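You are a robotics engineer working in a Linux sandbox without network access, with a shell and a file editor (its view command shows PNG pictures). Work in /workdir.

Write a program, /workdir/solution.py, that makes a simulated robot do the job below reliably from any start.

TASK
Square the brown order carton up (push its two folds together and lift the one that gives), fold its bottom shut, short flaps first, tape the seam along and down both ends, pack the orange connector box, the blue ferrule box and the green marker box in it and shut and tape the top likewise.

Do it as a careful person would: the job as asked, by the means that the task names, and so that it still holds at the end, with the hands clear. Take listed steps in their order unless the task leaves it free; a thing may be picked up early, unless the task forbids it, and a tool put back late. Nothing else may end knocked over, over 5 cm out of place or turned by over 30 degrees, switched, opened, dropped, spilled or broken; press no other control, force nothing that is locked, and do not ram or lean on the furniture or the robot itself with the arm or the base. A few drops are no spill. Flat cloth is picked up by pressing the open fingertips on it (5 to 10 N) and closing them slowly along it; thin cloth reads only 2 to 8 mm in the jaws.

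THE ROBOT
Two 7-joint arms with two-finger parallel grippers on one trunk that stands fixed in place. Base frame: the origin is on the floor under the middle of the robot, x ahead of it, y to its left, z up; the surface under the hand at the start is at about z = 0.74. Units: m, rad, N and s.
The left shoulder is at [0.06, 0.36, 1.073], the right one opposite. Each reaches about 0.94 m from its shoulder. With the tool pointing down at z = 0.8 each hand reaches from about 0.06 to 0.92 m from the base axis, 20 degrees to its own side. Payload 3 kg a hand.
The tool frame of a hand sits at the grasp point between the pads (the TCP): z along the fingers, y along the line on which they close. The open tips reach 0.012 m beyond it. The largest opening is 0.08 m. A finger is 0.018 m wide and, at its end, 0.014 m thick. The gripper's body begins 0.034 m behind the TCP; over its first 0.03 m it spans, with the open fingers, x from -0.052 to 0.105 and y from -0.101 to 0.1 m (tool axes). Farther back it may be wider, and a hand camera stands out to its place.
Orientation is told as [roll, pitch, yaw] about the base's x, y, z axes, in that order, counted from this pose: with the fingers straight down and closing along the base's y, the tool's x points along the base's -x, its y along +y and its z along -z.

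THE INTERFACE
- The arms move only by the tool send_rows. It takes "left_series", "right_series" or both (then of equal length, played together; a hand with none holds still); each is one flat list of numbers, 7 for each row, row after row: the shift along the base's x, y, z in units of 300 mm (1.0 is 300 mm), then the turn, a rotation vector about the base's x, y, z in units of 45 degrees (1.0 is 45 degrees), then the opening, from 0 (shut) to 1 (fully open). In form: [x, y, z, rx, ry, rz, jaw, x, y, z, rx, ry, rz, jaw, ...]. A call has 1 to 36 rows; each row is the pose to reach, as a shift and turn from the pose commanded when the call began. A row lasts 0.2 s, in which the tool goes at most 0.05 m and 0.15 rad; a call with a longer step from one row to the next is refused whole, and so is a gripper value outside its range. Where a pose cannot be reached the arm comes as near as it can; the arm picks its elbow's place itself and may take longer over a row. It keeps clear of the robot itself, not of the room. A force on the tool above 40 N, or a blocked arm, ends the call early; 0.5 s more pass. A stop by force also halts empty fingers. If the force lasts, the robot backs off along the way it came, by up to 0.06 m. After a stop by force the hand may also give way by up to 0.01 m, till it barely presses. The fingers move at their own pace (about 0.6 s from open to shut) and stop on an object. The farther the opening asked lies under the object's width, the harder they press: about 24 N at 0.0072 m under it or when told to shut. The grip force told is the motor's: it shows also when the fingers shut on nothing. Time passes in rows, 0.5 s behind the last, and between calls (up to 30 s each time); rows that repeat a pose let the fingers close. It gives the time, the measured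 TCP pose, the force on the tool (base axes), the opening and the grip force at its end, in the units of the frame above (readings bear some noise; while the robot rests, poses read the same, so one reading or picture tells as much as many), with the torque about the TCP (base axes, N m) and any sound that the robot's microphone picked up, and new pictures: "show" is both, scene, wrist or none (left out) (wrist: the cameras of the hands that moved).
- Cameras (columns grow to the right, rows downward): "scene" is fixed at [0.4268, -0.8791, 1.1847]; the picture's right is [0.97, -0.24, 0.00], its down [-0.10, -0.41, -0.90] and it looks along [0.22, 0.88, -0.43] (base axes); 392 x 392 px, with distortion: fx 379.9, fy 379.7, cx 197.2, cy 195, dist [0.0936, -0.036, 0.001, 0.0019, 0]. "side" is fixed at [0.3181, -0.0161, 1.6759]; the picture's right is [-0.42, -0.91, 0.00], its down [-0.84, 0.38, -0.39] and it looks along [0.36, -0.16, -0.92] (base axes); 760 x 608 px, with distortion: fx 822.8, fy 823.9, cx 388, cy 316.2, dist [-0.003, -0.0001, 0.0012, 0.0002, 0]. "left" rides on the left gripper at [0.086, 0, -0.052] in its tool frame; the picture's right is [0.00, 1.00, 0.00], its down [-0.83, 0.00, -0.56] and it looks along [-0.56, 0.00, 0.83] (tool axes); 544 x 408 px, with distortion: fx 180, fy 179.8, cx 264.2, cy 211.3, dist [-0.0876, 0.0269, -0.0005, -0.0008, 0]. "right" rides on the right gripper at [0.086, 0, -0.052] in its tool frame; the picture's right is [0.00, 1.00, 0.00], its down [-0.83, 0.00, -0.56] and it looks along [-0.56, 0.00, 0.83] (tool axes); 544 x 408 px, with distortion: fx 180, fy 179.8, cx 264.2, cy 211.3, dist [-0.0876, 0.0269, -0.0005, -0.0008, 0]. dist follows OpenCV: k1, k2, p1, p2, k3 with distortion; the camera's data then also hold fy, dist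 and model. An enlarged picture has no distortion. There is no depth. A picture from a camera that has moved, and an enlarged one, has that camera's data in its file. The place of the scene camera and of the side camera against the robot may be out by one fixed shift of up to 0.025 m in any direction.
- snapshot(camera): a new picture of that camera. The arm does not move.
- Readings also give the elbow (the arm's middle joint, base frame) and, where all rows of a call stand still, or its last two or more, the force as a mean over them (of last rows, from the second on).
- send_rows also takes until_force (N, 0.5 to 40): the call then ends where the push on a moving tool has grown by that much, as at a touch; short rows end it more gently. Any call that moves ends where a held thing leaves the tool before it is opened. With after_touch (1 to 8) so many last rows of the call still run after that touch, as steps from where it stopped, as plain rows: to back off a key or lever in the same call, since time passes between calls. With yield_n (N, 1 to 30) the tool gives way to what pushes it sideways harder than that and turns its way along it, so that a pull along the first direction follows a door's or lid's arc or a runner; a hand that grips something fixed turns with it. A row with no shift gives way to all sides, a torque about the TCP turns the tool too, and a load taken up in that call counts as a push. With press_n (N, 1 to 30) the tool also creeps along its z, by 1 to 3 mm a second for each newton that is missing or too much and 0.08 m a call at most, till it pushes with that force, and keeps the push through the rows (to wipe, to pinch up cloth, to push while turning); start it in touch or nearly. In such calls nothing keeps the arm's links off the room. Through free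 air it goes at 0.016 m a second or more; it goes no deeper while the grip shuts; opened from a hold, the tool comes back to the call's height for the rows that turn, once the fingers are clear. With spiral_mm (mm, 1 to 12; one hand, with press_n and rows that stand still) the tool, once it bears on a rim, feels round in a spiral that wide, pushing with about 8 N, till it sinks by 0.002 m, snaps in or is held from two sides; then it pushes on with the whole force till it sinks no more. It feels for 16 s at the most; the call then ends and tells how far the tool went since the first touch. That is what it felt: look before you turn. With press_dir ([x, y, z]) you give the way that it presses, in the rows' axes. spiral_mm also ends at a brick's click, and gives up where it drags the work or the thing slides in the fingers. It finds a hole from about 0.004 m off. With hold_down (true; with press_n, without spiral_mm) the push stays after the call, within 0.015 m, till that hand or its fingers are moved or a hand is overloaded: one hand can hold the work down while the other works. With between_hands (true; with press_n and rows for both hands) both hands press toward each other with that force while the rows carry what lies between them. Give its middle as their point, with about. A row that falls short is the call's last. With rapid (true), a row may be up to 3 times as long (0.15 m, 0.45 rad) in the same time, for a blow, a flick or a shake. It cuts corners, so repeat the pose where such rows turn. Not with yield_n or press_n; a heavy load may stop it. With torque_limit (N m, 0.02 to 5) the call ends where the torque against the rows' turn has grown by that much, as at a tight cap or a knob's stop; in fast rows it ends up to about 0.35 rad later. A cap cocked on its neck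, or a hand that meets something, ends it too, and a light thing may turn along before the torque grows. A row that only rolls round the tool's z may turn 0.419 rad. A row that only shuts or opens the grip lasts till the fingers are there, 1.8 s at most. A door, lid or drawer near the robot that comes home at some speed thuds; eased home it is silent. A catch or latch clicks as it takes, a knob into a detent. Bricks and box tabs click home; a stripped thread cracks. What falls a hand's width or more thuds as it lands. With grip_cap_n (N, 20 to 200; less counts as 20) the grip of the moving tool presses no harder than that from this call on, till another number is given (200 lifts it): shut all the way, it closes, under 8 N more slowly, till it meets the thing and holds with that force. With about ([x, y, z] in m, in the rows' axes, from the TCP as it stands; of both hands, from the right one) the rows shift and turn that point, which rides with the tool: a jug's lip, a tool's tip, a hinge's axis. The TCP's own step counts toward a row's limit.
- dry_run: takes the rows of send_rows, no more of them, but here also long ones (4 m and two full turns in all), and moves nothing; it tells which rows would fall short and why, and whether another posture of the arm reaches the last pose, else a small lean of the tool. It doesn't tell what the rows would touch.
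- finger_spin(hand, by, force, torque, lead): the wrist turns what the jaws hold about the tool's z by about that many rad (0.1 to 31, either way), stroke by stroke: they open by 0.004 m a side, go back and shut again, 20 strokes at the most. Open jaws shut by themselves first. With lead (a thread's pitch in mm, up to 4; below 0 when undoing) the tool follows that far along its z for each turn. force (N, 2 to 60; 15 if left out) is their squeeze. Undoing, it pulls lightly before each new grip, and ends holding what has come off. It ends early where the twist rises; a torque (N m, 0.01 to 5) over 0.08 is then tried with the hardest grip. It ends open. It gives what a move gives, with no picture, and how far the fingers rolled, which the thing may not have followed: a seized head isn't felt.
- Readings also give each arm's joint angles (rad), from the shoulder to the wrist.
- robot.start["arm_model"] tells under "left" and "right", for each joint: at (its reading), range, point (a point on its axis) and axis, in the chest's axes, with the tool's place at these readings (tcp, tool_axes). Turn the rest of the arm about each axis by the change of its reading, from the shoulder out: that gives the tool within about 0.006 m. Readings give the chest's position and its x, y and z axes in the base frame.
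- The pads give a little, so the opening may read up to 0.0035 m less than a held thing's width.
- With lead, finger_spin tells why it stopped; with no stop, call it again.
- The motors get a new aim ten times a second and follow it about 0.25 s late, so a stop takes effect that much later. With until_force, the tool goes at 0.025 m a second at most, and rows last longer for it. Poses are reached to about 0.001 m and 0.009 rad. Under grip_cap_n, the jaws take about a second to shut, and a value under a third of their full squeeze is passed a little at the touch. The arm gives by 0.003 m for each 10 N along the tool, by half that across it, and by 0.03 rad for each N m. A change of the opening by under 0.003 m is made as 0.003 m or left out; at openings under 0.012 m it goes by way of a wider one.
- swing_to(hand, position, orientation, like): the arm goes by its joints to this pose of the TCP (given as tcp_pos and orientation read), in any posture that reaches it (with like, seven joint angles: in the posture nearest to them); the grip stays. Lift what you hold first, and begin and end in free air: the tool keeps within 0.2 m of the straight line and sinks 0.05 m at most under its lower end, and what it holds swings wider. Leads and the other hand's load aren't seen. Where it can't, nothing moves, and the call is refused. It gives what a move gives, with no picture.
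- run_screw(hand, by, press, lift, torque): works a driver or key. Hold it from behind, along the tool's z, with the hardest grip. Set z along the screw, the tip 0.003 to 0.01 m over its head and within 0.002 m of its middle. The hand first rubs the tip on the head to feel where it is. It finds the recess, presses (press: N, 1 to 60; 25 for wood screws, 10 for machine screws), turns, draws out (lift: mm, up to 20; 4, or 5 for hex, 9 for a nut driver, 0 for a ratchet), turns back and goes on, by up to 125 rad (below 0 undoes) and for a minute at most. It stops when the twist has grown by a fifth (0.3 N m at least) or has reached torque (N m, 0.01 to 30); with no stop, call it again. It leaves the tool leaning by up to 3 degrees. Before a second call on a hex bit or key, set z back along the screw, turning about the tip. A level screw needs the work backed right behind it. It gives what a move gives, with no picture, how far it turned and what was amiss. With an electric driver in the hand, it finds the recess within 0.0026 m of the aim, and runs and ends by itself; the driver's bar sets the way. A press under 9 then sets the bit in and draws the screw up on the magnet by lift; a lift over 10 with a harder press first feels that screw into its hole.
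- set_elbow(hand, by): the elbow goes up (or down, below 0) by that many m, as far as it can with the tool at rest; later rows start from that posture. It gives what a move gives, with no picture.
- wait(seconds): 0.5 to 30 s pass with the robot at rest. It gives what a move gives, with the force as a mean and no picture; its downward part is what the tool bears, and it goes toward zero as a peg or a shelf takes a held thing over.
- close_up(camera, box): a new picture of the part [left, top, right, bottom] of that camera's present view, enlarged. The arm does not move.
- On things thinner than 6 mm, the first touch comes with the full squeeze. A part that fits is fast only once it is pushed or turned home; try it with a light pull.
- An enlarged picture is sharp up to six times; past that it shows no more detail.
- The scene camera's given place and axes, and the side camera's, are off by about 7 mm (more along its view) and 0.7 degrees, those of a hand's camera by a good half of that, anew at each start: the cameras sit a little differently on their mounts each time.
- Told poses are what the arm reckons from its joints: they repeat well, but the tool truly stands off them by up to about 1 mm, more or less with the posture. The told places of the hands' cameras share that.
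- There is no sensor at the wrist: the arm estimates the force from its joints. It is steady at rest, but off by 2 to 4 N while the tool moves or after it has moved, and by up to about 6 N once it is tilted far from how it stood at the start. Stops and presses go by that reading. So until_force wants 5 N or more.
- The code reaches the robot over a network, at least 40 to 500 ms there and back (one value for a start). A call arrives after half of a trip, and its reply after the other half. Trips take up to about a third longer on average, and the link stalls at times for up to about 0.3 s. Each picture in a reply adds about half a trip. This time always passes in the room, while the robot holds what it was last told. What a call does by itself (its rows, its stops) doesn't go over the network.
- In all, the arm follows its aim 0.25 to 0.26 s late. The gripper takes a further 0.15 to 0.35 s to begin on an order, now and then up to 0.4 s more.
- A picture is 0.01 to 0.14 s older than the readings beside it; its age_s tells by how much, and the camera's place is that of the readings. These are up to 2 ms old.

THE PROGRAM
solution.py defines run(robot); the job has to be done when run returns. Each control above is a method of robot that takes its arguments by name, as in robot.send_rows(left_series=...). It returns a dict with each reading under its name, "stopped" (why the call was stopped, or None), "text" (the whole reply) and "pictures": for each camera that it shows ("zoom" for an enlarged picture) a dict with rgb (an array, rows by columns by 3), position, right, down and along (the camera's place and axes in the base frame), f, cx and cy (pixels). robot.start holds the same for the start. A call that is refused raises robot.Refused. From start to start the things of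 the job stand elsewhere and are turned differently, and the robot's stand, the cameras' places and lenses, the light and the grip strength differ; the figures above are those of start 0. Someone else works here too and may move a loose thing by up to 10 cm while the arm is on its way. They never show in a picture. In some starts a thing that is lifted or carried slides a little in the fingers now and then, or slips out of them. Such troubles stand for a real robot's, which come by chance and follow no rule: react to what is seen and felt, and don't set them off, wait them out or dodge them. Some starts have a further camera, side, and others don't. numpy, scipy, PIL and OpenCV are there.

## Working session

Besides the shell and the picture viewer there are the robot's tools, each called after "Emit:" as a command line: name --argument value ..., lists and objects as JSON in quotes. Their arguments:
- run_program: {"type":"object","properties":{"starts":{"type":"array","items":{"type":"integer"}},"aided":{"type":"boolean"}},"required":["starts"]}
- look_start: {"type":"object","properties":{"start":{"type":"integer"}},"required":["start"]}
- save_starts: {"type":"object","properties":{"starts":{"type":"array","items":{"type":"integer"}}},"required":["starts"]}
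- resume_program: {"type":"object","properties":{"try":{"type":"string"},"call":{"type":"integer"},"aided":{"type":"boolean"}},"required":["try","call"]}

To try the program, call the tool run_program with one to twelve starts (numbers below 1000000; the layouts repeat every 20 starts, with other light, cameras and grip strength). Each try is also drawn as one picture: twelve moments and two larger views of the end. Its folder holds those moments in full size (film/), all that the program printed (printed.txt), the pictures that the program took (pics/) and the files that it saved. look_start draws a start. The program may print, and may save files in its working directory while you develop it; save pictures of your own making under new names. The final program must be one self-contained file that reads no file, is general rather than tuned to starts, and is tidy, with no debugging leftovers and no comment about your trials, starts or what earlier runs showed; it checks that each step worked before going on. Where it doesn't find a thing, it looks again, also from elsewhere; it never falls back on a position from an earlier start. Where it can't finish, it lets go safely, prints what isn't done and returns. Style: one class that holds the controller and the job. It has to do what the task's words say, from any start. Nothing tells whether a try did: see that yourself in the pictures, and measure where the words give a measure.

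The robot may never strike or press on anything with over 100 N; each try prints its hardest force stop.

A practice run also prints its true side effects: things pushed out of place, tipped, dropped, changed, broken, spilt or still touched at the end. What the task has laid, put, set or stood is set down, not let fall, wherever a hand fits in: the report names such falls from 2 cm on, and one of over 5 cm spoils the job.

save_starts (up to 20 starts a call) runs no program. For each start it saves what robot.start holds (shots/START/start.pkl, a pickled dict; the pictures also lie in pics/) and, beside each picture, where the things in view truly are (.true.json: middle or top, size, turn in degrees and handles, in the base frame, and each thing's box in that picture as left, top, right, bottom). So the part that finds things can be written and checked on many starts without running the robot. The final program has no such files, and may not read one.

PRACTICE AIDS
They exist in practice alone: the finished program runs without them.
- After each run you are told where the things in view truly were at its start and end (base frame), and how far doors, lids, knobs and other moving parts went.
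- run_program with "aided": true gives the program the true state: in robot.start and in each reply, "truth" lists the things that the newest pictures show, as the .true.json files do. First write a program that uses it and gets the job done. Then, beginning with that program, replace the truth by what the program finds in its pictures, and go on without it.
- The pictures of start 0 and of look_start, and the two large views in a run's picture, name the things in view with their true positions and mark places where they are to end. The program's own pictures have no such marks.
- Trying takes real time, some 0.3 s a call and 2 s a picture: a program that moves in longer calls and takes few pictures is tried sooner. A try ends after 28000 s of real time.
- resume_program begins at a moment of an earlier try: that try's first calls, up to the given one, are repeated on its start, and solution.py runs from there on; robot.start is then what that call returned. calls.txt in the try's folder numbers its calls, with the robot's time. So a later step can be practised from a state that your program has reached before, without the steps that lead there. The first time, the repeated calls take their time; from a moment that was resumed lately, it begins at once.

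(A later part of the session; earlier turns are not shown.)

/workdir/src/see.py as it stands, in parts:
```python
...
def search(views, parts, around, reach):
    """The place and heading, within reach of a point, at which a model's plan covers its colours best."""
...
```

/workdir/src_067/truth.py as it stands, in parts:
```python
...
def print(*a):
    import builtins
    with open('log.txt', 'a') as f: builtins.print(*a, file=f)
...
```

```bash
cd /workdir; for s in 142 136 140 139; do echo == $s; grep -E "tape_along|tape_down|taped|handle" runs/071_start$s/log.txt | awk '/handle/{h=$3" "$5; next} {sub(/tape_(along|down)<tape_near_half/,""); print h, $0; h=""}' | cut -c1-170 | sed -n '19,200p' | grep -E "taped|heard|F\[" ; done | head -120
```

```text
== 142
 #226 t609  |r p[0.402 0.097 1.035] e[  0.1   0.5 -18.5] F[ 0. -1.  5.] w21.8 g33 M[-0.   0.3 -0.1] heard: rip, rip, rip 
 #230 t628  |r p[0.221 0.056 0.876] e[ 8.   1.9 -0.1] F[-10.  -2.  -0.] w22.4 g33 M[-0.4  0.9 -0.2] heard: rip, rip 
 #231 t630  |r p[0.293 0.072 0.956] e[ 1.5  0.2 -0.3] F[-7. -3. -2.] w22.1 g34 M[-0.4  0.8 -0.3] heard: snap, rip, snap 
     V48 taped True
 #270 t729  |r p[0.409 0.096 1.036] e[  0.7   0.2 -18.2] F[ 0. -0.  6.] w21.8 g33 M[ 0.  -0.1 -0.2] heard: rip, rip, rip 
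 #274 t748  |r p[0.229 0.053 0.876] e[9.5 2.7 0. ] F[-10.  -3.  -0.] w22.4 g32 M[-0.6  0.9 -0. ] 
 #275 t750  |r p[0.301 0.07  0.957] e[2.5 0.5 0.2] F[-7. -4. -3.] w22.4 g33 M[-0.2  0.8 -0.2] heard: snap 
     V56 taped False
 #303 t818  |r p[0.41  0.107 1.036] e[  1.3  -0.  -17.6] F[ 0. -1.  6.] w21.8 g33 M[-0.1 -0.1 -0.1] heard: rip, rip, rip 
 #306 t831  |r p[0.216 0.069 0.916] e[-1.4 -0.3 -0.1] F[-6. -2. -1.] w21.8 g33 M[-0.4  0.5 -0.4] 
 #307 t837  |r p[0.225 0.071 0.876] e[ 7.6  2.  -0. ] F[-13.  -3.  -0.] w22.4 g33 M[-0.4  1.  -0.3] 
 #308 t839  |r p[0.298 0.085 0.956] e[ 2.5  0.4 -0.7] F[-8. -2. -3.] w22.4 g33 M[-0.4  1.  -0.2] heard: snap 
     V62 taped False
 #336 t907  |r p[0.409 0.12  1.035] e[  1.2   1.  -18.3] F[0. 0. 5.] w21.8 g33 M[ 0.   0.1 -0.1] heard: rip, rip, rip 
 #340 t926  |r p[0.225 0.091 0.876] e[ 9.2  1.3 -0.2] F[-12.  -3.  -1.] w22.4 g33 M[-0.4  0.9 -0.2] 
 #341 t928  |r p[0.299 0.102 0.956] e[ 2.2  0.2 -0.1] F[-8. -2. -4.] w22.4 g33 M[-0.2  1.1 -0.4] heard: snap 
     V68 taped False
 #373 t1010  |r p[0.405 0.115 1.035] e[  0.3   0.3 -18.6] F[ 0. -1.  6.] w21.8 g33 M[0.  0.2 0. ] heard: rip, rip, rip 
 #376 t1023  |r p[0.212 0.092 0.916] w21.8 g33 M[-0.1  0.6 -0.3] heard: rip 
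 #377 t1029  |r p[0.221 0.094 0.875] e[ 9.6  1.3 -0.2] F[-12.  -2.  -0.] w22.4 g33 M[-0.4  0.9 -0.2] 
 #378 t1031  |r p[0.295 0.102 0.957] e[ 2.3 -0.1  0.4] F[-7. -1. -4.] w22.4 g33 M[-0.3  0.9 -0.2] heard: snap 
     V75 taped False
 #410 t1116  |r p[0.405 0.113 1.036] e[  0.9   0.7 -17.5] F[ 1. -0.  7.] w21.8 g33 M[-0.1  0.2 -0. ] heard: rip, rip, rip 
 #413 t1129  |r p[0.209 0.09  0.916] e[-1.3 -0.2 -0.4] F[-5. -2. -2.] w21.8 g34 M[-0.2  0.4 -0.2] 
 #414 t1135  |r p[0.222 0.091 0.875] e[11.1  0.9 -0.9] F[-10.  -1.  -1.] w22.8 g33 M[-0.3  1.  -0.1] 
 #415 t1137  |r p[0.295 0.099 0.958] e[ 1.7 -0.2  0.4] F[-6. -0. -4.] w22.4 g33 M[-0.2  0.9 -0.1] heard: snap 
     V82 taped False
 #447 t1217  |r p[0.404 0.112 1.036] e[ -0.2   0.1 -17.2] F[ 2. -1.  6.] w21.8 g32 M[ 0.1  0.2 -0.1] heard: rip, rip, rip 
 #450 t1231  |r p[0.21  0.088 0.915] w21.8 g33 M[-0.2  0.4 -0.1] heard: rip 
 #451 t1237  |r p[0.22  0.09  0.876] e[ 9.2  1.2 -0.2] F[-12.  -1.   0.] w22.4 g33 M[-0.4  1.  -0. ] 
 #452 t1239  |r p[0.294 0.098 0.956] e[ 2.7 -0.1 -1. ] F[-8. -3. -4.] w22.4 g33 M[-0.3  0.9 -0.4] heard: snap 
     V89 taped False
== 136
 #137 t354  |l p[0.641 0.156 1.028] |r p[ 0.41  -0.075  1.115] e[2.1 0.2 0.5] F[ 1. -1. -7.] w22.0 g25 M[0.3 0.4 0.2] 
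     V29 taped True
8.1 1.1 #226 t596  |r p[0.484 0.12  1.051] F[ 1. -1. -7.] w22.0 g25 M[0.2 0.5 0.3] 
 #227 t602  |r p[0.404 0.101 1.036] e[ -0.4   0.8 -17.9] F[ 5. -1.  6.] w22.0 g25 M[0.6 0.1 0.4] heard: rip, rip, rip 
 #228 t610  |l p[0.635 0.152 0.857] |r p[0.252 0.063 0.972] e[-0.5 -0.1 -5.2] F[ 2. -2. -8.] w22.0 g26 M[0.3 0.5 0.4] 
 #229 t614  |l p[0.623 0.149 0.826] |r p[0.214 0.053 0.917] e[-0.8 -0.8 -4.8] F[ 1. -1. -8.] w22.0 g25 M[0.6 0.6 0.2] 
 #230 t615  |r p[0.216 0.055 0.915] F[ 0. -2. -8.] w22.0 g25 M[0.3 0.5 0.2] 
 #231 t621  |r p[0.244 0.062 0.875] e[28.   7.6 -0.8] F[-4. -2. -7.] w26.6 g25 M[0.1 1.  0.4] 
 #232 t623  |r p[0.315 0.078 0.959] e[0.9 0.3 2. ] F[-3. -2. -6.] w25.6 g25 M[ 0.2  0.6 -0. ] heard: snap 
 #233 t626  |l p[0.637 0.153 0.95 ] |r p[ 0.404 -0.076  1.035] e[ 2.3 -0.1  0.8] F[ 1. -2. -8.] w22.0 g26 M[0.4 0.4 0.1] 
     V48 taped False
8.6 0.6 #260 t690  |r p[0.487 0.13  1.051] F[ 0. -2. -9.] w22.0 g25 M[0.5 0.2 0.2] 
 #261 t697  |r p[0.406 0.116 1.038] e[  1.4   0.7 -16. ] F[3. 0. 7.] w22.0 g25 M[0.4 0.2 0.2] heard: rip, rip, rip, rip 
 #262 t704  |l p[0.637 0.158 0.859] |r p[0.251 0.084 0.977] e[-0.8 -0.9 -5.9] F[ 2. -1. -8.] w22.0 g25 M[0.4 0.4 0.2] 
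 #263 t709  |l p[0.625 0.155 0.825] |r p[0.21  0.076 0.916] e[-0.7 -1.1 -6.5] F[ 2. -0. -7.] w22.0 g25 M[0.3 0.6 0.4] 
 #264 t710  |r p[0.212 0.077 0.916] F[ 0. -2. -8.] w22.0 g26 M[0.3 0.4 0.1] 
 #265 t716  |r p[0.245 0.084 0.876] e[33.5  7.2 -0.6] F[-4. -4. -6.] w27.0 g25 M[0.2 0.9 0.2] heard: rip, rip, rip, snap, rip, rip 
 #266 t718  |r p[0.318 0.098 0.961] e[0.9 0.1 2.5] F[-6. -2. -5.] w25.9 g25 M[ 0.2  0.8 -0. ] heard: snap 
 #267 t721  |l p[0.639 0.158 0.95 ] |r p[ 0.397 -0.061  1.036] e[ 3.6 -0.6  0.6] F[ 1. -1. -8.] w22.0 g25 M[0.4 0.6 0.2] 
     V54 taped True
8.0 0.9 #306 t813  |r p[0.495 0.12  1.051] F[ 0. -2. -7.] w22.0 g25 M[0.3 0.4 0.1] 
 #307 t820  |r p[0.416 0.098 1.038] e[  1.9   0.5 -16. ] F[ 4. -1.  8.] w22.0 g25 M[0.4 0.2 0.1] heard: rip, rip, rip, rip 
 #308 t827  |l p[0.643 0.158 0.86 ] |r p[0.262 0.056 0.976] e[-1.9 -0.4 -7.3] F[ 2. -2. -7.] w22.0 g25 M[0.3 0.5 0.2] 
 #309 t832  |l p[0.631 0.155 0.826] |r p[0.222 0.045 0.916] e[-1.1 -0.  -6. ] F[ 1. -2. -7.] w22.0 g25 M[0.4 0.5 0. ] 
 #310 t833  |r p[0.224 0.045 0.916] F[ 1. -2. -8.] w22.0 g25 M[0.1 0.5 0.2] 
 #311 t839  |r p[0.254 0.054 0.875] e[29.1  8.5 -1.5] F[-7. -4. -5.] w25.9 g25 M[0.  1.1 0.2] heard: rip, rip, rip, snap, rip 
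 #312 t841  |r p[0.324 0.073 0.961] e[1.6 0.3 2.4] F[-6. -4. -5.] w25.2 g25 M[ 0.2  0.8 -0.1] heard: snap 
 #313 t844  |l p[0.644 0.158 0.95 ] |r p[ 0.419 -0.077  1.036] e[3.1 0.9 0.6] F[ 0. -2. -8.] w22.0 g25 M[0.2 0.4 0. ] 
     V62 taped True
 The carton is packed and taped.
== 140
 #232 t569  |r p[0.407 0.102 1.037] e[ -0.2   0.7 -16.4] F[-3. -3.  7.] w22.0 g26 M[-0.4 -0.4  0.1] heard: rip, rip, rip, rip 
 #235 t582  |r p[0.216 0.058 0.916] F[-7. -4. -2.] w21.8 g26 M[-0.6  0.   0.2] 
 #236 t588  |r p[0.225 0.061 0.876] e[ 9.5  3.  -0.5] F[-11.  -5.  -1.] w22.8 g26 M[-0.7  0.5  0.2] heard: rip, rip, snap, rip 
 #237 t590  |r p[0.298 0.076 0.958] e[ 1.9 -0.  -0.1] F[-8. -4. -3.] w22.6 g26 M[-0.5  0.4  0. ] heard: snap 
     V51 taped True
 #277 t689  |r p[0.411 0.101 1.038] e[  1.    0.8 -16.2] F[-3. -3.  7.] w22.0 g26 M[-0.5 -0.5  0.2] heard: rip, rip, rip, rip 
 #279 t701  |l p[0.628 0.152 0.826] |r p[0.217 0.052 0.919] e[-1.4 -0.8 -3.2] F[-5. -2. -2.] w21.8 g25 M[-0.5 -0.   0.2] 
 #281 t707  |r p[0.228 0.055 0.875] e[ 8.1  2.1 -1.4] F[-11.  -6.  -1.] w22.4 g26 M[-0.7  0.2  0. ] 
 #282 t709  |r p[0.3   0.072 0.959] e[ 1.5 -0.3  0.9] F[-8. -4. -3.] w22.4 g26 M[-0.6  0.3  0.1] heard: snap 
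     V59 taped False
10.8 1.1 #309 t769  |r p[0.49  0.134 1.051] F[-5. -4. -3.] w21.8 g26 M[-0.5 -0.1  0. ] 
 #310 t775  |r p[0.409 0.117 1.039] e[  0.1  -0.4 -14.8] F[-3. -2.  5.] w22.0 g27 M[-0.4 -0.4  0.1] heard: rip, rip, rip, rip 
 #313 t788  |r p[0.215 0.078 0.916] F[-7. -4. -2.] w21.8 g26 M[-0.4  0.   0.1] 
 #314 t794  |r p[0.224 0.08  0.876] e[ 8.6  2.3 -0.9] F[-11.  -5.  -2.] w22.6 g26 M[-0.6  0.3  0.1] heard: rip, rip, snap, rip 
 #315 t795  |r p[0.298 0.094 0.96 ] e[1.3 0.1 0.8] F[-7. -4. -4.] w22.4 g26 M[-0.5  0.2  0. ] heard: snap 
     V65 taped True
 The carton is packed and taped.
== 139
 #231 t576  |r p[0.405 0.098 1.037] e[  0.3   0.5 -16.4] F[ 3. -3.  7.] w22.1 g25 M[-0.2  0.1 -0.1] heard: rip, rip, rip, rip 
 #232 t584  |l p[0.634 0.152 0.857] |r p[0.25  0.06  0.974] e[-0.4 -0.3 -5. ] F[-1. -3. -5.] w21.9 g25 M[ 0.1  0.2 -0.5] 
 #233 t588  |l p[0.622 0.149 0.826] |r p[0.213 0.05  0.917] e[-0.1 -0.6 -4.9] F[-0. -4. -5.] w21.9 g25 M[-0.   0.3 -0.5] 
 #234 t589  |r p[0.213 0.051 0.916] e[-1.2  0.2  0.3] F[-2. -4. -5.] w21.9 g25 M[-0.1  0.5 -0.4] 
 #235 t595  |r p[0.235 0.057 0.876] e[21.2  5.9 -0.5] F[-8. -6. -3.] w25.3 g25 M[-0.2  0.9 -0.5] heard: rip, rip, snap, rip 
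 #236 t597  |r p[0.308 0.073 0.958] e[ 1.8 -0.2  0.3] F[-3. -4. -5.] w24.6 g25 M[-0.2  0.9 -0.2] heard: snap 
 #237 t600  |l p[0.636 0.152 0.95 ] |r p[ 0.404 -0.079  1.036] e[ 2.6 -0.5  1. ] F[ 1. -3. -6.] w21.9 g24 M[ 0.2  0.3 -0.3] 
     V49 taped True
 #276 t690  |r p[0.412 0.098 1.038] e[  0.6   0.8 -15.6] F[ 2. -3.  6.] w22.1 g25 M[-0.1  0.2 -0.3] heard: rip, rip, rip, rip 
 #277 t698  |l p[0.641 0.158 0.857] |r p[0.257 0.055 0.974] e[-1.3 -1.  -4.8] F[-1. -3. -5.] w21.9 g25 M[-0.   0.2 -0.4] 
 #280 t709  |r p[0.239 0.051 0.876] e[17.5  4.8 -0.4] F[-8. -5. -4.] w24.6 g25 M[-0.2  0.9 -0.3] heard: rip 
 #281 t711  |r p[0.311 0.07  0.959] e[ 1.8 -0.2  0. ] F[-5. -6. -4.] w23.9 g25 M[-0.2  1.  -0.5] heard: snap 
     V57 taped False
9.7 2.1     V64 taped False
8.6 1.8     V71 taped False
 #373 t886  |r p[0.413 0.113 1.037] e[  1.8   0.9 -16.5] F[ 1. -2.  6.] w22.1 g25 M[-0.   0.  -0.3] heard: rip, rip, rip, rip 
 #374 t893  |l p[0.642 0.162 0.859] |r p[0.259 0.077 0.977] e[-0.9 -1.2 -5.5] F[-0. -1. -5.] w21.9 g25 M[ 0.1  0.3 -0.2] 
 #376 t899  |r p[0.219 0.07  0.916] F[-4. -3. -5.] w21.9 g25 M[ 0.   0.6 -0.3] 
 #377 t905  |r p[0.24  0.074 0.876] e[19.5  5.4 -0.1] F[-8. -4. -5.] w24.8 g25 M[-0.1  1.  -0.5] heard: rip, rip, snap, rip 
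 #378 t907  |r p[0.313 0.089 0.958] e[2.6 0.1 0.4] F[-4. -3. -5.] w24.4 g25 M[ 0.   0.7 -0.4] heard: snap 
 #379 t910  |l p[0.643 0.161 0.95 ] |r p[ 0.409 -0.064  1.036] e[3.8 0.3 0.8] F[-1. -0. -5.] w21.9 g25 M[ 0.2  0.3 -0.3] 
     V77 taped True
 The carton is packed and taped.
```

```bash
cd /workdir; diff src_067/job.py src/job.py; diff src_067/look.py src/look.py; diff src_067/ctrl.py src/ctrl.py; diff src_067/head.py src/head.py; cat dev/sum.sh; for r in 050 058 067 071; do dev/sum.sh $r; done | cut -c1-150
```

```text
14c14,15
<             self.move([to(np.maximum(centre + back, self.aim['left'][0] * Z), hold, 1), to(centre + back)])
---
>             level = max(back[2], self.aim['left'][0][2] - TABLE)
>             self.move([to(over(centre + back, level), hold, 1), to(centre + back)])
35,37c36,37
<             below = self.aim['left'][0] * (1, 1, 0) + Z * TABLE
<             self.move([to(below + Z * 0.3, jaw=1)])
<             self.boxes[name] = below, self.boxes[name][1]
---
>             self.boxes[name] = over(self.aim['left'][0]), self.boxes[name][1]
>             self.move([to(over(self.aim['left'][0], 0.3), jaw=1)])
159c159
<             self.centre = position * (1, 1, 0) + Z * TABLE - along(self.heading + 90) * HALF_SHORT
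---
>             self.centre = over(position) - along(self.heading + 90) * HALF_SHORT
163,164c163,164
<     def shift(self):
<         """Cages two opposite corners in the open fingers and slides the carton toward the work place and heading."""
---
>     def shift(self, place):
>         """Cages two opposite corners in the open fingers and slides the carton toward a place and the work heading."""
166c166
<         if np.linalg.norm(self.centre - WORK_PLACE) < 0.02 and abs(swing) < 7:
---
>         if np.linalg.norm(self.centre - place) < 0.02 and abs(swing) < 7:
173c173
<             corner = self.centre + (WORK_PLACE - self.centre) * part + rotation @ (signs * half)
---
>             corner = self.centre + (place - self.centre) * part + rotation @ (signs * half)
181c181
<         self.centre, self.heading = WORK_PLACE, self.heading + swing
---
>         self.centre, self.heading = place, self.heading + swing
184a185,187
>     def slide_carton(self, place):
>         self.repeat(partial(self.shift, place), 'could not slide the carton into place', 6)
> 
295c298
<             to(grip + Z * 0.05), to(grip * (1, 1, 0) + Z * (TABLE + 0.21)), to(goal + Z * 0.16, hold), to(goal + Z * 0.03),
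---
>             to(grip + Z * 0.05), to(over(grip, 0.21)), to(goal + Z * 0.16, hold), to(goal + Z * 0.03),
371a375,381
>     def make_room_for_gun(self):
>         """Slides the carton aside if the gun lies so near it that a hand could not come down there."""
>         floor, _, left = self.axes()
>         if (floor - self.gun_grip()[0]) @ left < HALF_SHORT + 0.14:
>             self.find_carton(90, 90)
>             self.slide_carton(SIDE_PLACE)
> 
400c410
<             self.move([to(self.aim[hand][0] * (1, 1, 0) + Z * REST[hand][2]), to(REST[hand], upright())])
---
>             self.move([to(over(self.aim[hand][0], 0.34)), to(REST[hand], upright())])
410c420
<             below = self.aim['left' if 'left hand' in str(slip) else 'right'][0] * (1, 1, 0) + Z * TABLE
---
>             below = over(self.aim['left' if 'left hand' in str(slip) else 'right'][0])
415a426
>             self.make_room_for_gun()
486c497
<         self.repeat(self.shift, 'could not slide the carton into place', 6)
---
>         self.slide_carton(WORK_PLACE)
495a507
>         self.slide_carton(WORK_PLACE)
529c541
<                         self.reach(hand, self.aim[hand][0] * (1, 1, 0) + Z * (TABLE + 0.02))
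---
>                         self.reach(hand, over(self.aim[hand][0], 0.02))
44c44
<                 self.move(**{hand: [to(self.aim[hand][0] * (1, 1, 0) + Z * (TABLE + 0.34), jaw=1),
---
>                 self.move(**{hand: [to(over(self.aim[hand][0], 0.34), jaw=1),
96c96
<             return [*[to(jaw=1)] * 4, to(clear, pace=EASY), to(np.maximum(clear, Z * 1.1), pace=BRISK)]
---
>             return [*[to(jaw=1)] * 4, to(clear, pace=EASY), to(over(clear, max(clear[2] - TABLE, 0.36)), pace=BRISK)]
42c42
<             'edge, nose up': (-90, -20, 0.048, (0.037, 0, 0.054)),
---
>             'edge, nose up': (-90, -20, 0.048, (0.037, 0, 0.061)),
48c48
< PACK_PLACE = np.array([0.465, 0.11, TABLE])
---
> PACK_PLACE, SIDE_PLACE = np.array([0.465, 0.11, TABLE]), np.array([0.48, 0.25, TABLE])
73a74,78
> 
> 
> def over(point, height=0.0):
>     """The point at a height over the table that lies straight above or below a given one."""
>     return np.array([point[0], point[1], TABLE + height])
#!/bin/bash
for d in /workdir/runs/$1_*; do echo "${d##*start}: $(tail -1 $d/log.txt | cut -c1-130) | slips $(grep -c 'left the tool' $d/log.txt) aside $(grep -c 'shift.*|l p\[0.5[56][0-9]* *0.3[34]' $d/log.txt) taped $(grep ' taped ' $d/log.txt | grep -o 'True\|False' | cut -c1 | tr -d '\n')"; done
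100: Stopped: stopped in row 12 (left hand): the force on the tool passed its limit at 44 N (the readings are from after the stop); the | slips 0 asid
101: The carton is packed and taped. | slips 0 aside 0 taped TTTT
102: The carton is packed and taped. | slips 0 aside 0 taped TFTTT
103: The carton is packed and taped. | slips 1 aside 0 taped TTFTT
104: The carton is packed and taped. | slips 0 aside 0 taped TTTT
105: The carton is packed and taped. | slips 0 aside 0 taped TTTT
106: The carton is packed and taped. | slips 0 aside 0 taped TTTT
107: The carton is packed and taped. | slips 2 aside 0 taped FTTTT
108: The carton is packed and taped. | slips 0 aside 0 taped TTTT
109: The carton is packed and taped. | slips 0 aside 0 taped TTTT
110: The carton is packed and taped. | slips 3 aside 0 taped TTTFFFT
111: The carton is packed and taped. | slips 0 aside 0 taped TFTFFTT
112: The carton is packed and taped. | slips 1 aside 0 taped TTTT
113: Stopped: could not take the blue ferrule box. Not done: square the carton up, fold the bottom, tape the bottom, turn the carton ov | slips 0 asid
114: The carton is packed and taped. | slips 2 aside 0 taped TTTT
115: The carton is packed and taped. | slips 0 aside 0 taped TTTT
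116: The carton is packed and taped. | slips 0 aside 0 taped TTTT
117: The carton is packed and taped. | slips 1 aside 0 taped TTFTT
118: The carton is packed and taped. | slips 0 aside 0 taped TTTT
119: Stopped: stopped in row 21 (right hand): the force on the tool passed its limit at 40 N (the readings are from after the stop); th | slips 0 asid
120: The carton is packed and taped. | slips 0 aside 0 taped TTTT
121: The carton is packed and taped. | slips 1 aside 0 taped TTTFT
122: The carton is packed and taped. | slips 2 aside 0 taped TTTT
123: Stopped: lost sight of what the right hand was to take. Not done: tape the bottom, turn the carton over, pack the boxes, fold the  | slips 3 asid
113: The carton is packed and taped. | slips 0 aside 0 taped TTTT
124: The carton is packed and taped. | slips 0 aside 0 taped TTTT
125: The carton is packed and taped. | slips 0 aside 0 taped TTTT
126: The carton is packed and taped. | slips 1 aside 0 taped TTTT
127: The carton is packed and taped. | slips 2 aside 0 taped TTTT
128: The carton is packed and taped. | slips 2 aside 0 taped TTTFT
129: Stopped: stopped in row 2 (left hand): the force on the tool passed its limit at 40 N (the readings are from after the stop); the  | slips 1 asid
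130: The carton is packed and taped. | slips 4 aside 0 taped TTFTFT
131: Stopped: stopped in row 3 (left hand): the force on the tool passed its limit at 50 N (the readings are from after the stop); the  | slips 1 asid
132: The carton is packed and taped. | slips 2 aside 0 taped TTTFT
133: The carton is packed and taped. | slips 0 aside 0 taped TTTT
134: The carton is packed and taped. | slips 1 aside 0 taped TTTT
135: Stopped: stopped in row 10 (left hand): the force on the tool passed its limit at 40 N (the readings are from after the stop); the | slips 1 asid
136: The carton is packed and taped. | slips 0 aside 0 taped TTFTT
137: Stopped: stopped in row 10 (left hand): the force on the tool passed its limit at 40 N (the readings are from after the stop); the | slips 0 asid
138: The carton is packed and taped. | slips 0 aside 0 taped TTTT
139: The carton is packed and taped. | slips 2 aside 0 taped TTTFFFT
140: The carton is packed and taped. | slips 0 aside 0 taped TTTFT
141: Stopped: stopped in row 2 (right hand): the force on the tool passed its limit at 40 N (the readings are from after the stop); the | slips 3 asid
142: Stopped: the tape does not stick. Not done: tape the top. | slips 0 aside 0 taped TTTFFFFFF
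143: The carton is packed and taped. | slips 1 aside 0 taped TTTT
149: The carton is packed and taped. | slips 0 aside 0 taped TTTT
150: Stopped: stopped in row 3 (right hand): the force on the tool passed its limit at 40 N (the readings are from after the stop); the | slips 3 asid
151: The carton is packed and taped. | slips 0 aside 0 taped TTTT
```

```bash
cd /workdir; cat > dev/strips.py <<'E'
import re,sys,glob,numpy as np
rows=[]
for run in sys.argv[1:]:
  for d in sorted(glob.glob('/workdir/runs/%s_*'%run)):
    cur=None; carton=None; hs=[]
    for l in open(d+'/log.txt'):
        m=re.search(r'V\d+ carton \[(.*?)\] (\S+) .*\[ *(\S+)\. .*\] cpu',l)
        if m: carton=(m[1],m[2],m[3])
        m=re.search(r'handle (\S+) mm (\S+) deg',l)
        if m: hs=(hs+[(float(m[1]),float(m[2]))])[-3:]
        if 'tape_along<' in l and (cur is None): cur=dict(c=carton,h=hs,l=[])
        if cur is not None and ('tape_along<' in l or 'tape_down<' in l): cur['l'].append(l)
        m=re.search(r'taped (\w+)',l)
        if m and cur:
            L=cur['l']
            def snd(l):
                m=re.search('heard: (.*)',l); return ''.join(w.strip()[0] for w in m[1].split(',')) if m else '-'
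            def e(l):
                m=re.search(r'\|r p\[.*?\] e\[(.*?)\]',l); return np.array(m[1].split(),float) if m else np.zeros(3)
            def p(l):
                m=re.search(r'\|r p\[(.*?)\]',l); return np.array(m[1].split(),float)
            if len(L)>=8 and 'left the tool' not in ''.join(L):
                side='top' if p(L[0])[2]<1.09 else 'bot'
                print(d[-12:].replace('_start',':'),L[0].split()[0].ljust(5),side,m[1][0],'sk%3s'%cur['c'][2],'g%s'%re.search(r' g(\d+)',L[0])[1],'tip%4.1f'%(cur['h'][2][1]-cur['h'][0][1]),'dz%5.1f'%e(L[1])[2],'e2%5.1f'%e(L[2])[2],'e3%5.1f'%e(L[3])[2],'wall%5.1f'%np.hypot(*e(L[5])[:2]),*(snd(l).ljust(6) for l in L[1:7]))
            cur=None
E
python dev/strips.py 050 058 067 071 > /tmp/strips.txt; wc -l /tmp/strips.txt; grep " F " /tmp/strips.txt; echo; grep "top T" /tmp/strips.txt | tail -48; grep "bot T" /tmp/strips.txt | tail -14
```

```text
0 /tmp/strips.txt
Traceback (most recent call last):
  File "/workdir/dev/strips.py", line 24, in <module>
    print(d[-12:].replace('_start',':'),L[0].split()[0].ljust(5),side,m[1][0],'sk%3s'%cur['c'][2],'g%s'%re.search(r' g(\d+)',L[0])[1],'tip%4.1f'%(cur['h'][2][1]-cur['h'][0][1]),'dz%5.1f'%e(L[1])[2],'e2%5.1f'%e(L[2])[2],'e3%5.1f'%e(L[3])[2],'wall%5.1f'%np.hypot(*e(L[5])[:2]),*(snd(l).ljust(6) for l in L[1:7]))
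                                                                                                                                                  ~~~~~~~~^^^
IndexError: list index out of range
```

```bash
cd /workdir; sed -i "s/'tip%4.1f'%(cur\['h'\]\[2\]\[1\]-cur\['h'\]\[0\]\[1\])/'tip%4.1f'%(cur['h'][-1][1]-cur['h'][0][1])/" dev/strips.py; python dev/strips.py 050 058 067 071 > /tmp/strips.txt; wc -l /tmp/strips.txt; grep " F " /tmp/strips.txt; echo; grep "top T" /tmp/strips.txt | tail -44; grep "bot T" /tmp/strips.txt | tail -12
```

```text
172 /tmp/strips.txt
050:102 #118  bot F sk -3 g34 tip-0.1 dz  0.0 e2-10.9 e3 -5.5 wall  0.0 -      rrrr   -      -      -      -     
050:110 #288  top F sk  3 g43 tip 0.2 dz  0.0 e2 -9.8 e3 -1.3 wall  0.0 -      rrr    -      -      -      -     
050:111 #117  bot F sk -2 g24 tip 0.2 dz  0.0 e2 -9.8 e3 -3.1 wall  0.0 -      -      -      -      -      -     
050:111 #234  top F sk  2 g24 tip 0.2 dz  0.0 e2-13.6 e3 -1.5 wall  0.0 -      -      -      -      -      -     
050:111 #270  top F sk  2 g24 tip 0.2 dz  0.0 e2-20.8 e3 -2.4 wall  0.0 -      -      -      -      -      -     
058:117 #230  top F sk  2 g30 tip 2.9 dz-17.4 e2 -3.0 e3 -2.5 wall 46.6 rrr    -      -      r      -      -     
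071:136 #226  top F sk  2 g25 tip-0.5 dz-17.9 e2 -5.2 e3 -4.8 wall 29.0 rrr    -      -      -      -      s     
071:139 #275  top F sk  2 g25 tip-0.4 dz-15.6 e2 -4.8 e3 -4.7 wall 18.1 rrrr   -      -      -      r      s     
071:140 #276  top F sk  3 g26 tip-0.6 dz-16.2 e2 -3.7 e3 -3.2 wall  8.4 rrrr   -      -      -      -      s     
071:142 #269  top F sk  2 g33 tip 1.2 dz-18.2 e2 -3.3 e3 -3.5 wall  9.9 rrr    -      -      -      -      s     
071:142 #302  top F sk  1 g33 tip 0.4 dz-17.6 e2 -2.8 e3 -3.2 wall  7.9 rrr    -      -      -      -      s     
071:142 #335  top F sk  1 g33 tip 0.4 dz-18.3 e2 -2.8 e3 -2.9 wall  9.3 rrr    -      -      -      -      s     
071:142 #372  top F sk  1 g33 tip 0.8 dz-18.6 e2 -3.0 e3 -3.0 wall  9.7 rrr    -      -      r      -      s     
071:142 #409  top F sk  1 g33 tip 1.4 dz-17.5 e2 -3.0 e3 -2.7 wall 11.1 rrr    -      -      -      -      s     
071:142 #446  top F sk  1 g33 tip 1.0 dz-17.2 e2 -2.8 e3 -2.3 wall  9.3 rrr    -      -      r      -      s     

058:117 #313  top T sk  2 g30 tip 0.3 dz-17.6 e2 -3.7 e3 -2.7 wall 34.4 rrr    -      -      -      rrrsrr s     
058:118 #224  top T sk  2 g44 tip-1.0 dz-15.9 e2 -4.6 e3 -4.8 wall 11.5 rrrr   -      -      -      rrsr   srs   
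058:118 #269  top T sk  2 g44 tip-1.0 dz-16.1 e2 -7.3 e3 -6.6 wall 13.9 rrrr   -      -      -      rrsr   srs   
058:120 #223  top T sk  2 g45 tip-0.6 dz-17.0 e2 -4.0 e3 -3.6 wall 10.7 rrrr   -      -      -      rrsr   srs   
058:120 #269  top T sk  2 g45 tip 0.1 dz-15.9 e2 -5.4 e3 -5.0 wall 14.3 rrrr   -      -      -      rrsr   srs   
058:121 #216  top T sk  2 g34 tip-0.1 dz-19.7 e2 -3.5 e3 -3.5 wall 13.8 rrrr   -      -      -      rrsr   s     
058:121 #309  top T sk  2 g34 tip 0.0 dz-19.6 e2 -4.4 e3 -4.1 wall 14.3 rrrr   -      -      -      rr     s     
058:122 #236  top T sk  2 g29 tip-0.5 dz-15.9 e2 -2.7 e3 -2.7 wall 15.3 rrr    -      -      r      rsr    rs    
058:122 #281  top T sk  3 g29 tip 0.0 dz-15.7 e2 -3.3 e3 -3.7 wall 14.3 rrrr   -      -      -      rrsr   srs   
067:113 #222  top T sk  2 g34 tip-0.5 dz-17.3 e2 -5.2 e3 -5.0 wall 27.9 rrrr   -      -      r      rrsr   rs    
067:113 #267  top T sk  3 g34 tip 0.0 dz-18.3 e2 -5.0 e3 -4.7 wall 27.7 rrrr   -      -      -      rrrsr  rs    
067:124 #223  top T sk  2 g41 tip-1.1 dz-16.4 e2 -4.6 e3 -4.4 wall  9.9 rrrr   -      -      -      rr     srsrs 
067:124 #267  top T sk  2 g41 tip-0.7 dz-16.3 e2 -3.3 e3 -3.2 wall 10.5 rrrr   -      -      -      rrsr   srs   
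067:125 #223  top T sk  2 g28 tip-0.2 dz-18.1 e2 -3.3 e3 -3.5 wall 13.7 rrrr   -      -      -      rrsr   s     
067:125 #267  top T sk  2 g27 tip-0.4 dz-17.2 e2 -3.4 e3 -3.8 wall 16.7 rrrr   -      -      -      rrsr   s     
067:126 #221  top T sk  2 g27 tip-0.8 dz-18.3 e2 -6.4 e3 -5.7 wall  5.8 rrrr   -      -      -      rr     srsrs 
067:126 #266  top T sk  2 g28 tip-0.9 dz-18.5 e2 -5.9 e3 -6.1 wall  6.9 rrrr   -      -      -      rr     srsrs 
067:127 #223  top T sk  2 g40 tip-0.3 dz-16.0 e2 -4.9 e3 -4.1 wall  7.1 rrrr   -      -      -      rr     s     
067:127 #267  top T sk  2 g40 tip-0.8 dz-16.0 e2 -4.0 e3 -4.0 wall  7.4 rrrr   -      -      -      rr     s     
067:128 #223  top T sk  2 g34 tip-0.2 dz-17.8 e2 -4.0 e3 -4.0 wall 27.9 rrrr   -      -      -      rrrsr  rs    
067:128 #311  top T sk  2 g34 tip-0.4 dz-19.0 e2 -4.4 e3 -4.1 wall 28.3 rrrr   -      -      -      rrsr   s     
067:130 #288  top T sk  2 g42 tip-0.9 dz-19.2 e2 -2.5 e3 -3.2 wall  8.6 rrr    -      -      -      rr     srsrs 
067:130 #383  top T sk  1 g43 tip-1.4 dz-17.8 e2 -1.8 e3 -1.6 wall  8.7 rrr    -      -      r      rr     srsrs 
067:132 #233  top T sk  2 g41 tip-0.4 dz-17.1 e2 -2.8 e3 -3.1 wall  8.9 rrrr   -      -      -      rr     srsrs 
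067:132 #301  top T sk  2 g41 tip-0.9 dz-18.0 e2 -3.9 e3 -4.3 wall  7.9 rrrr   -      -      -      rr     srsrs 
067:133 #239  top T sk  2 g45 tip-0.3 dz-17.0 e2 -5.5 e3 -6.2 wall 10.8 rrrr   -      -      -      rr     srsrs 
067:133 #283  top T sk  2 g45 tip-0.6 dz-16.1 e2 -4.6 e3 -5.3 wall 10.3 rrrr   -      -      -      rr     srsrs 
067:134 #240  top T sk  2 g28 tip-1.0 dz-16.9 e2 -5.2 e3 -5.3 wall 21.1 rrrr   -      -      -      rrsr   s     
067:134 #284  top T sk  2 g28 tip-1.0 dz-17.0 e2 -5.2 e3 -4.7 wall 25.3 rrrr   -      -      -      rrrsr  rs    
071:136 #260  top T sk  2 g25 tip-0.6 dz-16.0 e2 -5.9 e3 -6.5 wall 34.3 rrrr   -      -      -      rrrsrr s     
071:136 #306  top T sk  2 g25 tip-0.3 dz-16.0 e2 -7.3 e3 -6.0 wall 30.3 rrrr   -      -      -      rrrsr  s     
071:138 #233  top T sk  2 g26 tip-0.7 dz-17.0 e2 -2.7 e3 -2.2 wall 40.2 rrr    -      -      -      rrrsrr -     
071:138 #280  top T sk  2 g26 tip-0.3 dz-16.8 e2 -4.3 e3 -3.3 wall 41.7 rrrr   -      -      -      rrrsrr -     
071:139 #230  top T sk  2 g25 tip-0.6 dz-16.4 e2 -5.0 e3 -4.9 wall 22.0 rrrr   -      -      -      rrsr   s     
071:139 #372  top T sk  2 g25 tip-0.8 dz-16.5 e2 -5.5 e3 -5.4 wall 20.2 rrrr   -      -      -      rrsr   s     
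071:140 #231  top T sk  2 g26 tip-0.5 dz-16.4 e2 -2.0 e3 -1.9 wall 10.0 rrrr   -      -      -      rrsr   s     
071:140 #309  top T sk  2 g26 tip-0.4 dz-14.8 e2 -3.5 e3 -3.7 wall  8.9 rrrr   -      -      -      rrsr   s     
071:142 #225  top T sk  2 g33 tip 0.4 dz-18.5 e2 -2.8 e3 -2.7 wall  8.2 rrr    -      -      -      rr     srs   
071:143 #223  top T sk  2 g43 tip-0.2 dz-17.0 e2 -5.9 e3 -5.5 wall  7.7 rrrr   -      -      -      rr     srsrs 
071:143 #278  top T sk  2 g43 tip-0.4 dz-17.2 e2 -5.4 e3 -5.5 wall  7.1 rrrr   -      -      -      rrr    s     
071:149 #230  top T sk  2 g28 tip-0.3 dz-16.9 e2 -3.2 e3 -3.8 wall  7.0 rrrr   -      -      -      rr     srsrs 
071:149 #275  top T sk  2 g29 tip 0.0 dz-16.2 e2 -5.1 e3 -5.2 wall  6.6 rrrr   -      -      -      rr     srsrs 
071:151 #225  top T sk  2 g43 tip 0.8 dz-16.3 e2 -2.6 e3 -2.5 wall 10.4 rrrr   -      -      -      rr     srs   
071:151 #270  top T sk  2 g43 tip 0.4 dz-14.9 e2 -2.9 e3 -3.2 wall  9.7 rrrr   -      -      -      rr     srsrs 
071:140 #127  bot T sk -3 g26 tip 0.0 dz-14.0 e2 -4.0 e3 -4.0 wall 10.7 rrrr   -      -      -      rr     s     
071:141 #82   bot T sk -4 g24 tip 1.9 dz-15.7 e2 -3.0 e3 -3.3 wall 39.6 rrr    -      -      -      rrr    -     
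071:141 #128  bot T sk -2 g25 tip 1.7 dz-16.8 e2 -4.6 e3 -4.0 wall 32.6 rrrr   -      -      -      rrr    s     
071:142 #84   bot T sk -3 g33 tip 0.1 dz-15.9 e2 -3.0 e3 -3.1 wall 11.2 rrr    -      -      -      rr     s     
071:142 #128  bot T sk -4 g33 tip 0.5 dz-17.3 e2 -4.7 e3 -4.4 wall 10.8 rrrr   -      -      -      rr     s     
071:143 #84   bot T sk -3 g43 tip 0.1 dz-16.1 e2 -5.9 e3 -6.3 wall  8.8 rrrr   -      -      -      rr     s     
071:143 #127  bot T sk -3 g43 tip-0.7 dz-16.5 e2 -6.0 e3 -5.3 wall 10.2 rrrr   -      -      -      rr     s     
071:149 #91   bot T sk -3 g29 tip-0.4 dz-14.7 e2 -4.8 e3 -3.6 wall 10.9 rrrr   -      -      -      rr     s     
071:149 #135  bot T sk -3 g29 tip-0.1 dz-16.1 e2 -4.5 e3 -4.1 wall  8.6 rrrr   -      -      -      rr     s     
071:150 #205  bot T sk -0 g25 tip-0.5 dz-12.3 e2 -4.8 e3 -4.3 wall 39.1 rrr    -      -      -      rrr    -     
071:151 #84   bot T sk -3 g43 tip 0.2 dz-13.5 e2 -2.1 e3 -2.3 wall 14.0 rrrr   -      -      -      rr     s     
071:151 #128  bot T sk -3 g43 tip 0.4 dz-14.8 e2 -3.5 e3 -3.0 wall 12.7 rrr    -      -      -      rr     s     
```

```bash
cd /workdir; cat mkt.sh mkf.sh; cat dev/probe.py dev/cut.py; ls src dev; sed -n 262,282p runs/071_start142/calls.txt | cut -c1-200; cat src/replay.py 2>/dev/null | head -60
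```

```text
#!/bin/bash
cd /workdir; ./mk.sh src/head.py src/see.py src/ctrl.py src/look.py src/job.py src/truth.py "$@"
#!/bin/bash
cd /workdir; cat src/head.py src/see.py src/ctrl.py src/look.py src/job.py > solution.py; python3 -m py_compile solution.py

def _sq(s):
    s.lay_flat_carton()
    right = along(s.heading); floor = s.centre - right * 0.08
    stop = lambda place, height, lean, pace=FAST: tip_at(floor + right * place + Z * height, leaning(right, lean), pace=pace)
    fold = lambda place, height, lean, pace=FAST: tip_at(floor + right * place + Z * height, leaning(-right, lean), pace=pace)
    def go(*a, **k):
        try: s.move(*a, **k)
        except RuntimeError as e: print('  STOP', s.reading['left_joint angles'])
    for k in range(5):
        go([stop(-0.125, 0.06, 0), stop(-0.122, 0.015, 8), stop(-0.122, 0.0037, 8, CREEP), stop(-0.105, 0.0037, 8, 0.003)],
           [fold(0.285, 0.06, 0), fold(0.282, 0.015, 8), fold(0.282, 0.008, 8), fold(0.263, 0.008, 8)])
        go([stop(-0.122, 0.006, 8, SLOW), stop(-0.125, 0.06, 0)], [fold(0.282, 0.01, 8, SLOW), fold(0.285, 0.06, 0)])
    for h in (0.006, 0.0045, 0.0037, 0.003, 0.002, 0.001, 0.0, -0.001):
        go([stop(-0.13, h, 8, CREEP), to(), to(), to()]); print('  h', h, s.reading['left_contact_force'], s.reading['left_tcp_pos'])
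    go([stop(-0.13, 0.06, 0)])
    raise RuntimeError('end')
CartonPacker.square_up = _sq

_mb = CartonPacker.move_both
_cuts = {'inside': [5, 0, 6, 0], 'short_flap': [8, 0], 'long_flap': [2, 0]}
def _cut(s, waypoints, inward, *settings):
    name = getattr(waypoints, 'func', waypoints).__name__
    k = _cuts[name].pop(0) if s.height == DEPTH + 0.008 and _cuts.get(name) else 0
    if k:
        _mb(s, waypoints, inward, *settings[:k]); print('   CUT', name, k); raise RuntimeError('cut')
    _mb(s, waypoints, inward, *settings)
CartonPacker.move_both = _cut
_tape = CartonPacker.tape
def _t(s):
    if s.height != DEPTH + 0.008: _tape(s)
CartonPacker.tape = _t
dev:
base.py
cap.py
cap_038_start38.pkl
cut.py
e1.py
e2.py
e2_keep.py
from.py
g1.py
ikfit.py
jump.py
kin.py
lay.py
mock.py
old
p1.py
p10.py
p1t.py
p2.py
p3.py
p4.py
p5.py
p6.py
p7.py
p8.py
p9.py
probe.py
ref.pkl
ref2.pkl
rep.py
replay.py
s0.py
s1.py
s2.py
s3.pkl
s3.py
s4.py
s5.py
s6.py
see_masks.py
slips.py
strips.py
sum.sh
t1.py
t10.py
t11.py
t12.py
t13.py
t14.py
t15.py
t16.py
t17.py
t18.py
t19.py
t2.py
t20.py
t21.py
t22.py
t23.py
t24.py
t25.py
t26.py
t27.py
t3.py
t30.py
t4.py
t5.py
t6.py
t7.py
t8.py
t9.py
tv.py
vv.py
x1.py
x2.py
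y1.py
y2.py
y3.py
z1.py
z2.py
z3.py
z4.py
z5.py
z6.py
z7.py
z8.py

src:
ctrl.py
head.py
job.py
look.py
see.py
truth.py
262 707.8 s send_rows
263 709.7 s send_rows
264 710.0 s snapshot
265 715.4 s send_rows
266 715.8 s snapshot
267 720.2 s send_rows
268 720.5 s snapshot
269 722.8 s send_rows
270 729.2 s send_rows
271 737.2 s send_rows
272 741.4 s send_rows
273 742.4 s send_rows
274 748.4 s send_rows
275 750.4 s send_rows
276 753.2 s send_rows
277 759.2 s send_rows
278 761.1 s send_rows
279 763.5 s send_rows
280 765.0 s send_rows
281 765.3 s snapshot
282 768.6 s send_rows
```

```bash
cd /workdir; grep -n "def gun_model" -A28 src/see.py; ls; ls runs/071_start142 runs/071_start142/pics | head -30; ls *.md notes* 2>/dev/null
```

```text
56:def gun_model(lie):
57-    """What shows of the gun's handle, roll, hub and side plate as it lies on the table."""
58-    twist, pitch, rise, _ = GUN_LIES[lie]
59-    parts, roll = [('blue', block((-0.154, -0.028, -0.014), (-0.026, -0.006, 0.014)))], disc(ROLL, 0.0515, 0.024)
60-    if 'edge' in lie:
61-        parts.append(('orange', np.vstack([roll, disc(ROLLER, ROLLER_RADIUS, 0.024)])))
62-    else:
63-        parts += [('orange', roll), ('blue', disc(ROLL + turn(X, twist) @ Z * 0.025, 0.0365, 0.002))]
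64-    if lie == 'wrong face':
65-        plate = np.array([(-0.04, 0.025, 0), (0.066, 0.025, 0), (0.153, -0.053, 0), (-0.04, -0.031, 0)])
66-        parts.append(('pale', plate - Z * 0.027))
67-    return [(colour, points @ (turn(Y, pitch) @ turn(X, twist)).T + Z * rise) for colour, points in parts]
68-
69-
70-# -------------------------------------------------------------------- fitting models to pictures
71-
72-def make_view(picture, mount, cut):
73-    """A hand picture without distortion, as one map per colour, cut off at a slope below its middle."""
74-    def above(values, level, width):
75-        return np.clip(0.5 + (values - level) / width, 0, 1)
76-
77-    lens = np.array([[picture['f'], 0, picture['cx']], [0, picture['fy'], picture['cy']], [0, 0, 1]])
78-    white = np.median(picture['rgb'][-24:, 200:-200], axis=(0, 1))    # the gripper's body
79-    rgb = cv2.undistort(picture['rgb'], lens, np.array(picture['dist'], float)) * (white[1] / white)
80-    red, green, blue = np.log(rgb[:int(picture['cy'] + cut * picture['f'])] + 8).astype(np.float32).transpose(2, 0, 1)
81-    warmth = red - blue
82-    maps = {'orange': above(warmth, 0.85, 0.3), 'blue': above(-warmth, 0.3, 0.3),
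83-            'green': above(green - np.maximum(red, blue), 0.15, 0.15)}
84-    maps['card'] = above(warmth, 0.3, 0.3) - above(warmth, 1.2, 0.3) / 2
__pycache__
dev
lg
lgs
m.py
m_scene.png
m_side.png
mk.sh
mkf.sh
mkt.sh
mont.py
pics
rect.py
runs
shots
solution.py
src
src_058
src_067
start0
summ.py
v.png
v2.png
vw
runs/071_start142:
calls.txt
film
film.png
log.txt
pics
printed.txt
rep
solution.py
views

runs/071_start142/pics:
000_left.json
000_left.png
000_right.json
000_right.png
000_scene.json
000_scene.png
000_side.json
000_side.png
002_left.json
002_left.png
003_right.json
003_right.png
006_left.json
006_left.png
007_right.json
007_right.png
009_left.json
009_left.png
```

```bash
cd /workdir; cat mk.sh dev/replay.py; cat runs/071_start142/pics/000_scene.json; ls runs/071_start142/pics | grep -E "scene|side" | head -30
```

```text
#!/bin/bash
# usage: [R="'012_start18',13"] mk.sh files...
cd /workdir; (cat "$@"; echo "RESUME=(${R})"; cat dev/replay.py) > solution.py; python3 -m py_compile solution.py

import os as _os, pickle as _pk, time as _tm
class _Rec:
    """Development only: records every reply; with RESUME it feeds the recorded ones back first."""
    def __init__(s,robot):
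        s.rb=robot; s.Refused=robot.Refused; s.i=0; s.upto=0
        _os.makedirs('rep',exist_ok=True)
        if RESUME:
            s.src='/workdir/runs/'+RESUME[0]+'/rep/'; s.upto=RESUME[1]
            s.start=s.old(0)
        else:
            s.start=robot.start; s.put(0,('start',robot.start))
    def old(s,i):
        f=_os.path.realpath(s.src+'%d.pkl'%i); _os.symlink(f,'rep/%d.pkl'%i)
        s.name,r=_pk.load(open(f,'rb'))
        if isinstance(r,dict) and 'left_tcp_pos' in r: s.rd=r
        return r
    def put(s,i,r): _pk.dump(r,open('rep/%d.pkl'%i,'wb'))
    def __getattr__(s,name):
        def call(**kw):
            s.i+=1
            if s.i<=s.upto:
                r=s.old(s.i)
                if s.name!=name: raise RuntimeError('replay out of step at %d: %s vs %s'%(s.i,s.name,name))
                if s.i==s.upto:
                    print('======== live from here',s.i)
                    if hasattr(type(s.rb),'load'): s.rb.load(s.rd); s.rb.n=s.i
            else:
                try: r=getattr(s.rb,name)(**kw)
                except s.Refused as e: r=('refused',str(e))
                s.put(s.i,(name,r))
            if isinstance(r,tuple): raise s.Refused(r[1])
            return r
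        return call
_run=run
def run(robot):
    try: _run(_Rec(robot))
    except Exception:
        import traceback; print('Traceback',traceback.format_exc()[-700:])
{"position": [0.1721, -0.8312, 1.1171], "right": [0.9435, -0.3313, 0.0], "down": [-0.1074, -0.3057, -0.946], "along": [0.3134, 0.8926, -0.324], "f": 401.9, "cx": 197.2, "cy": 195.0, "fy": 401.6, "dist": [0.0936, -0.036, 0.001, 0.0019, 0], "model": "radial", "age_s": 0.098}000_scene.json
000_scene.png
000_side.json
000_side.png
133_scene.json
133_scene.png
182_scene.json
182_scene.png
289_scene.json
289_scene.png
336_scene.json
336_scene.png
370_scene.json
370_scene.png
404_scene.json
404_scene.png
442_scene.json
442_scene.png
480_scene.json
480_scene.png
518_scene.json
518_scene.png
```

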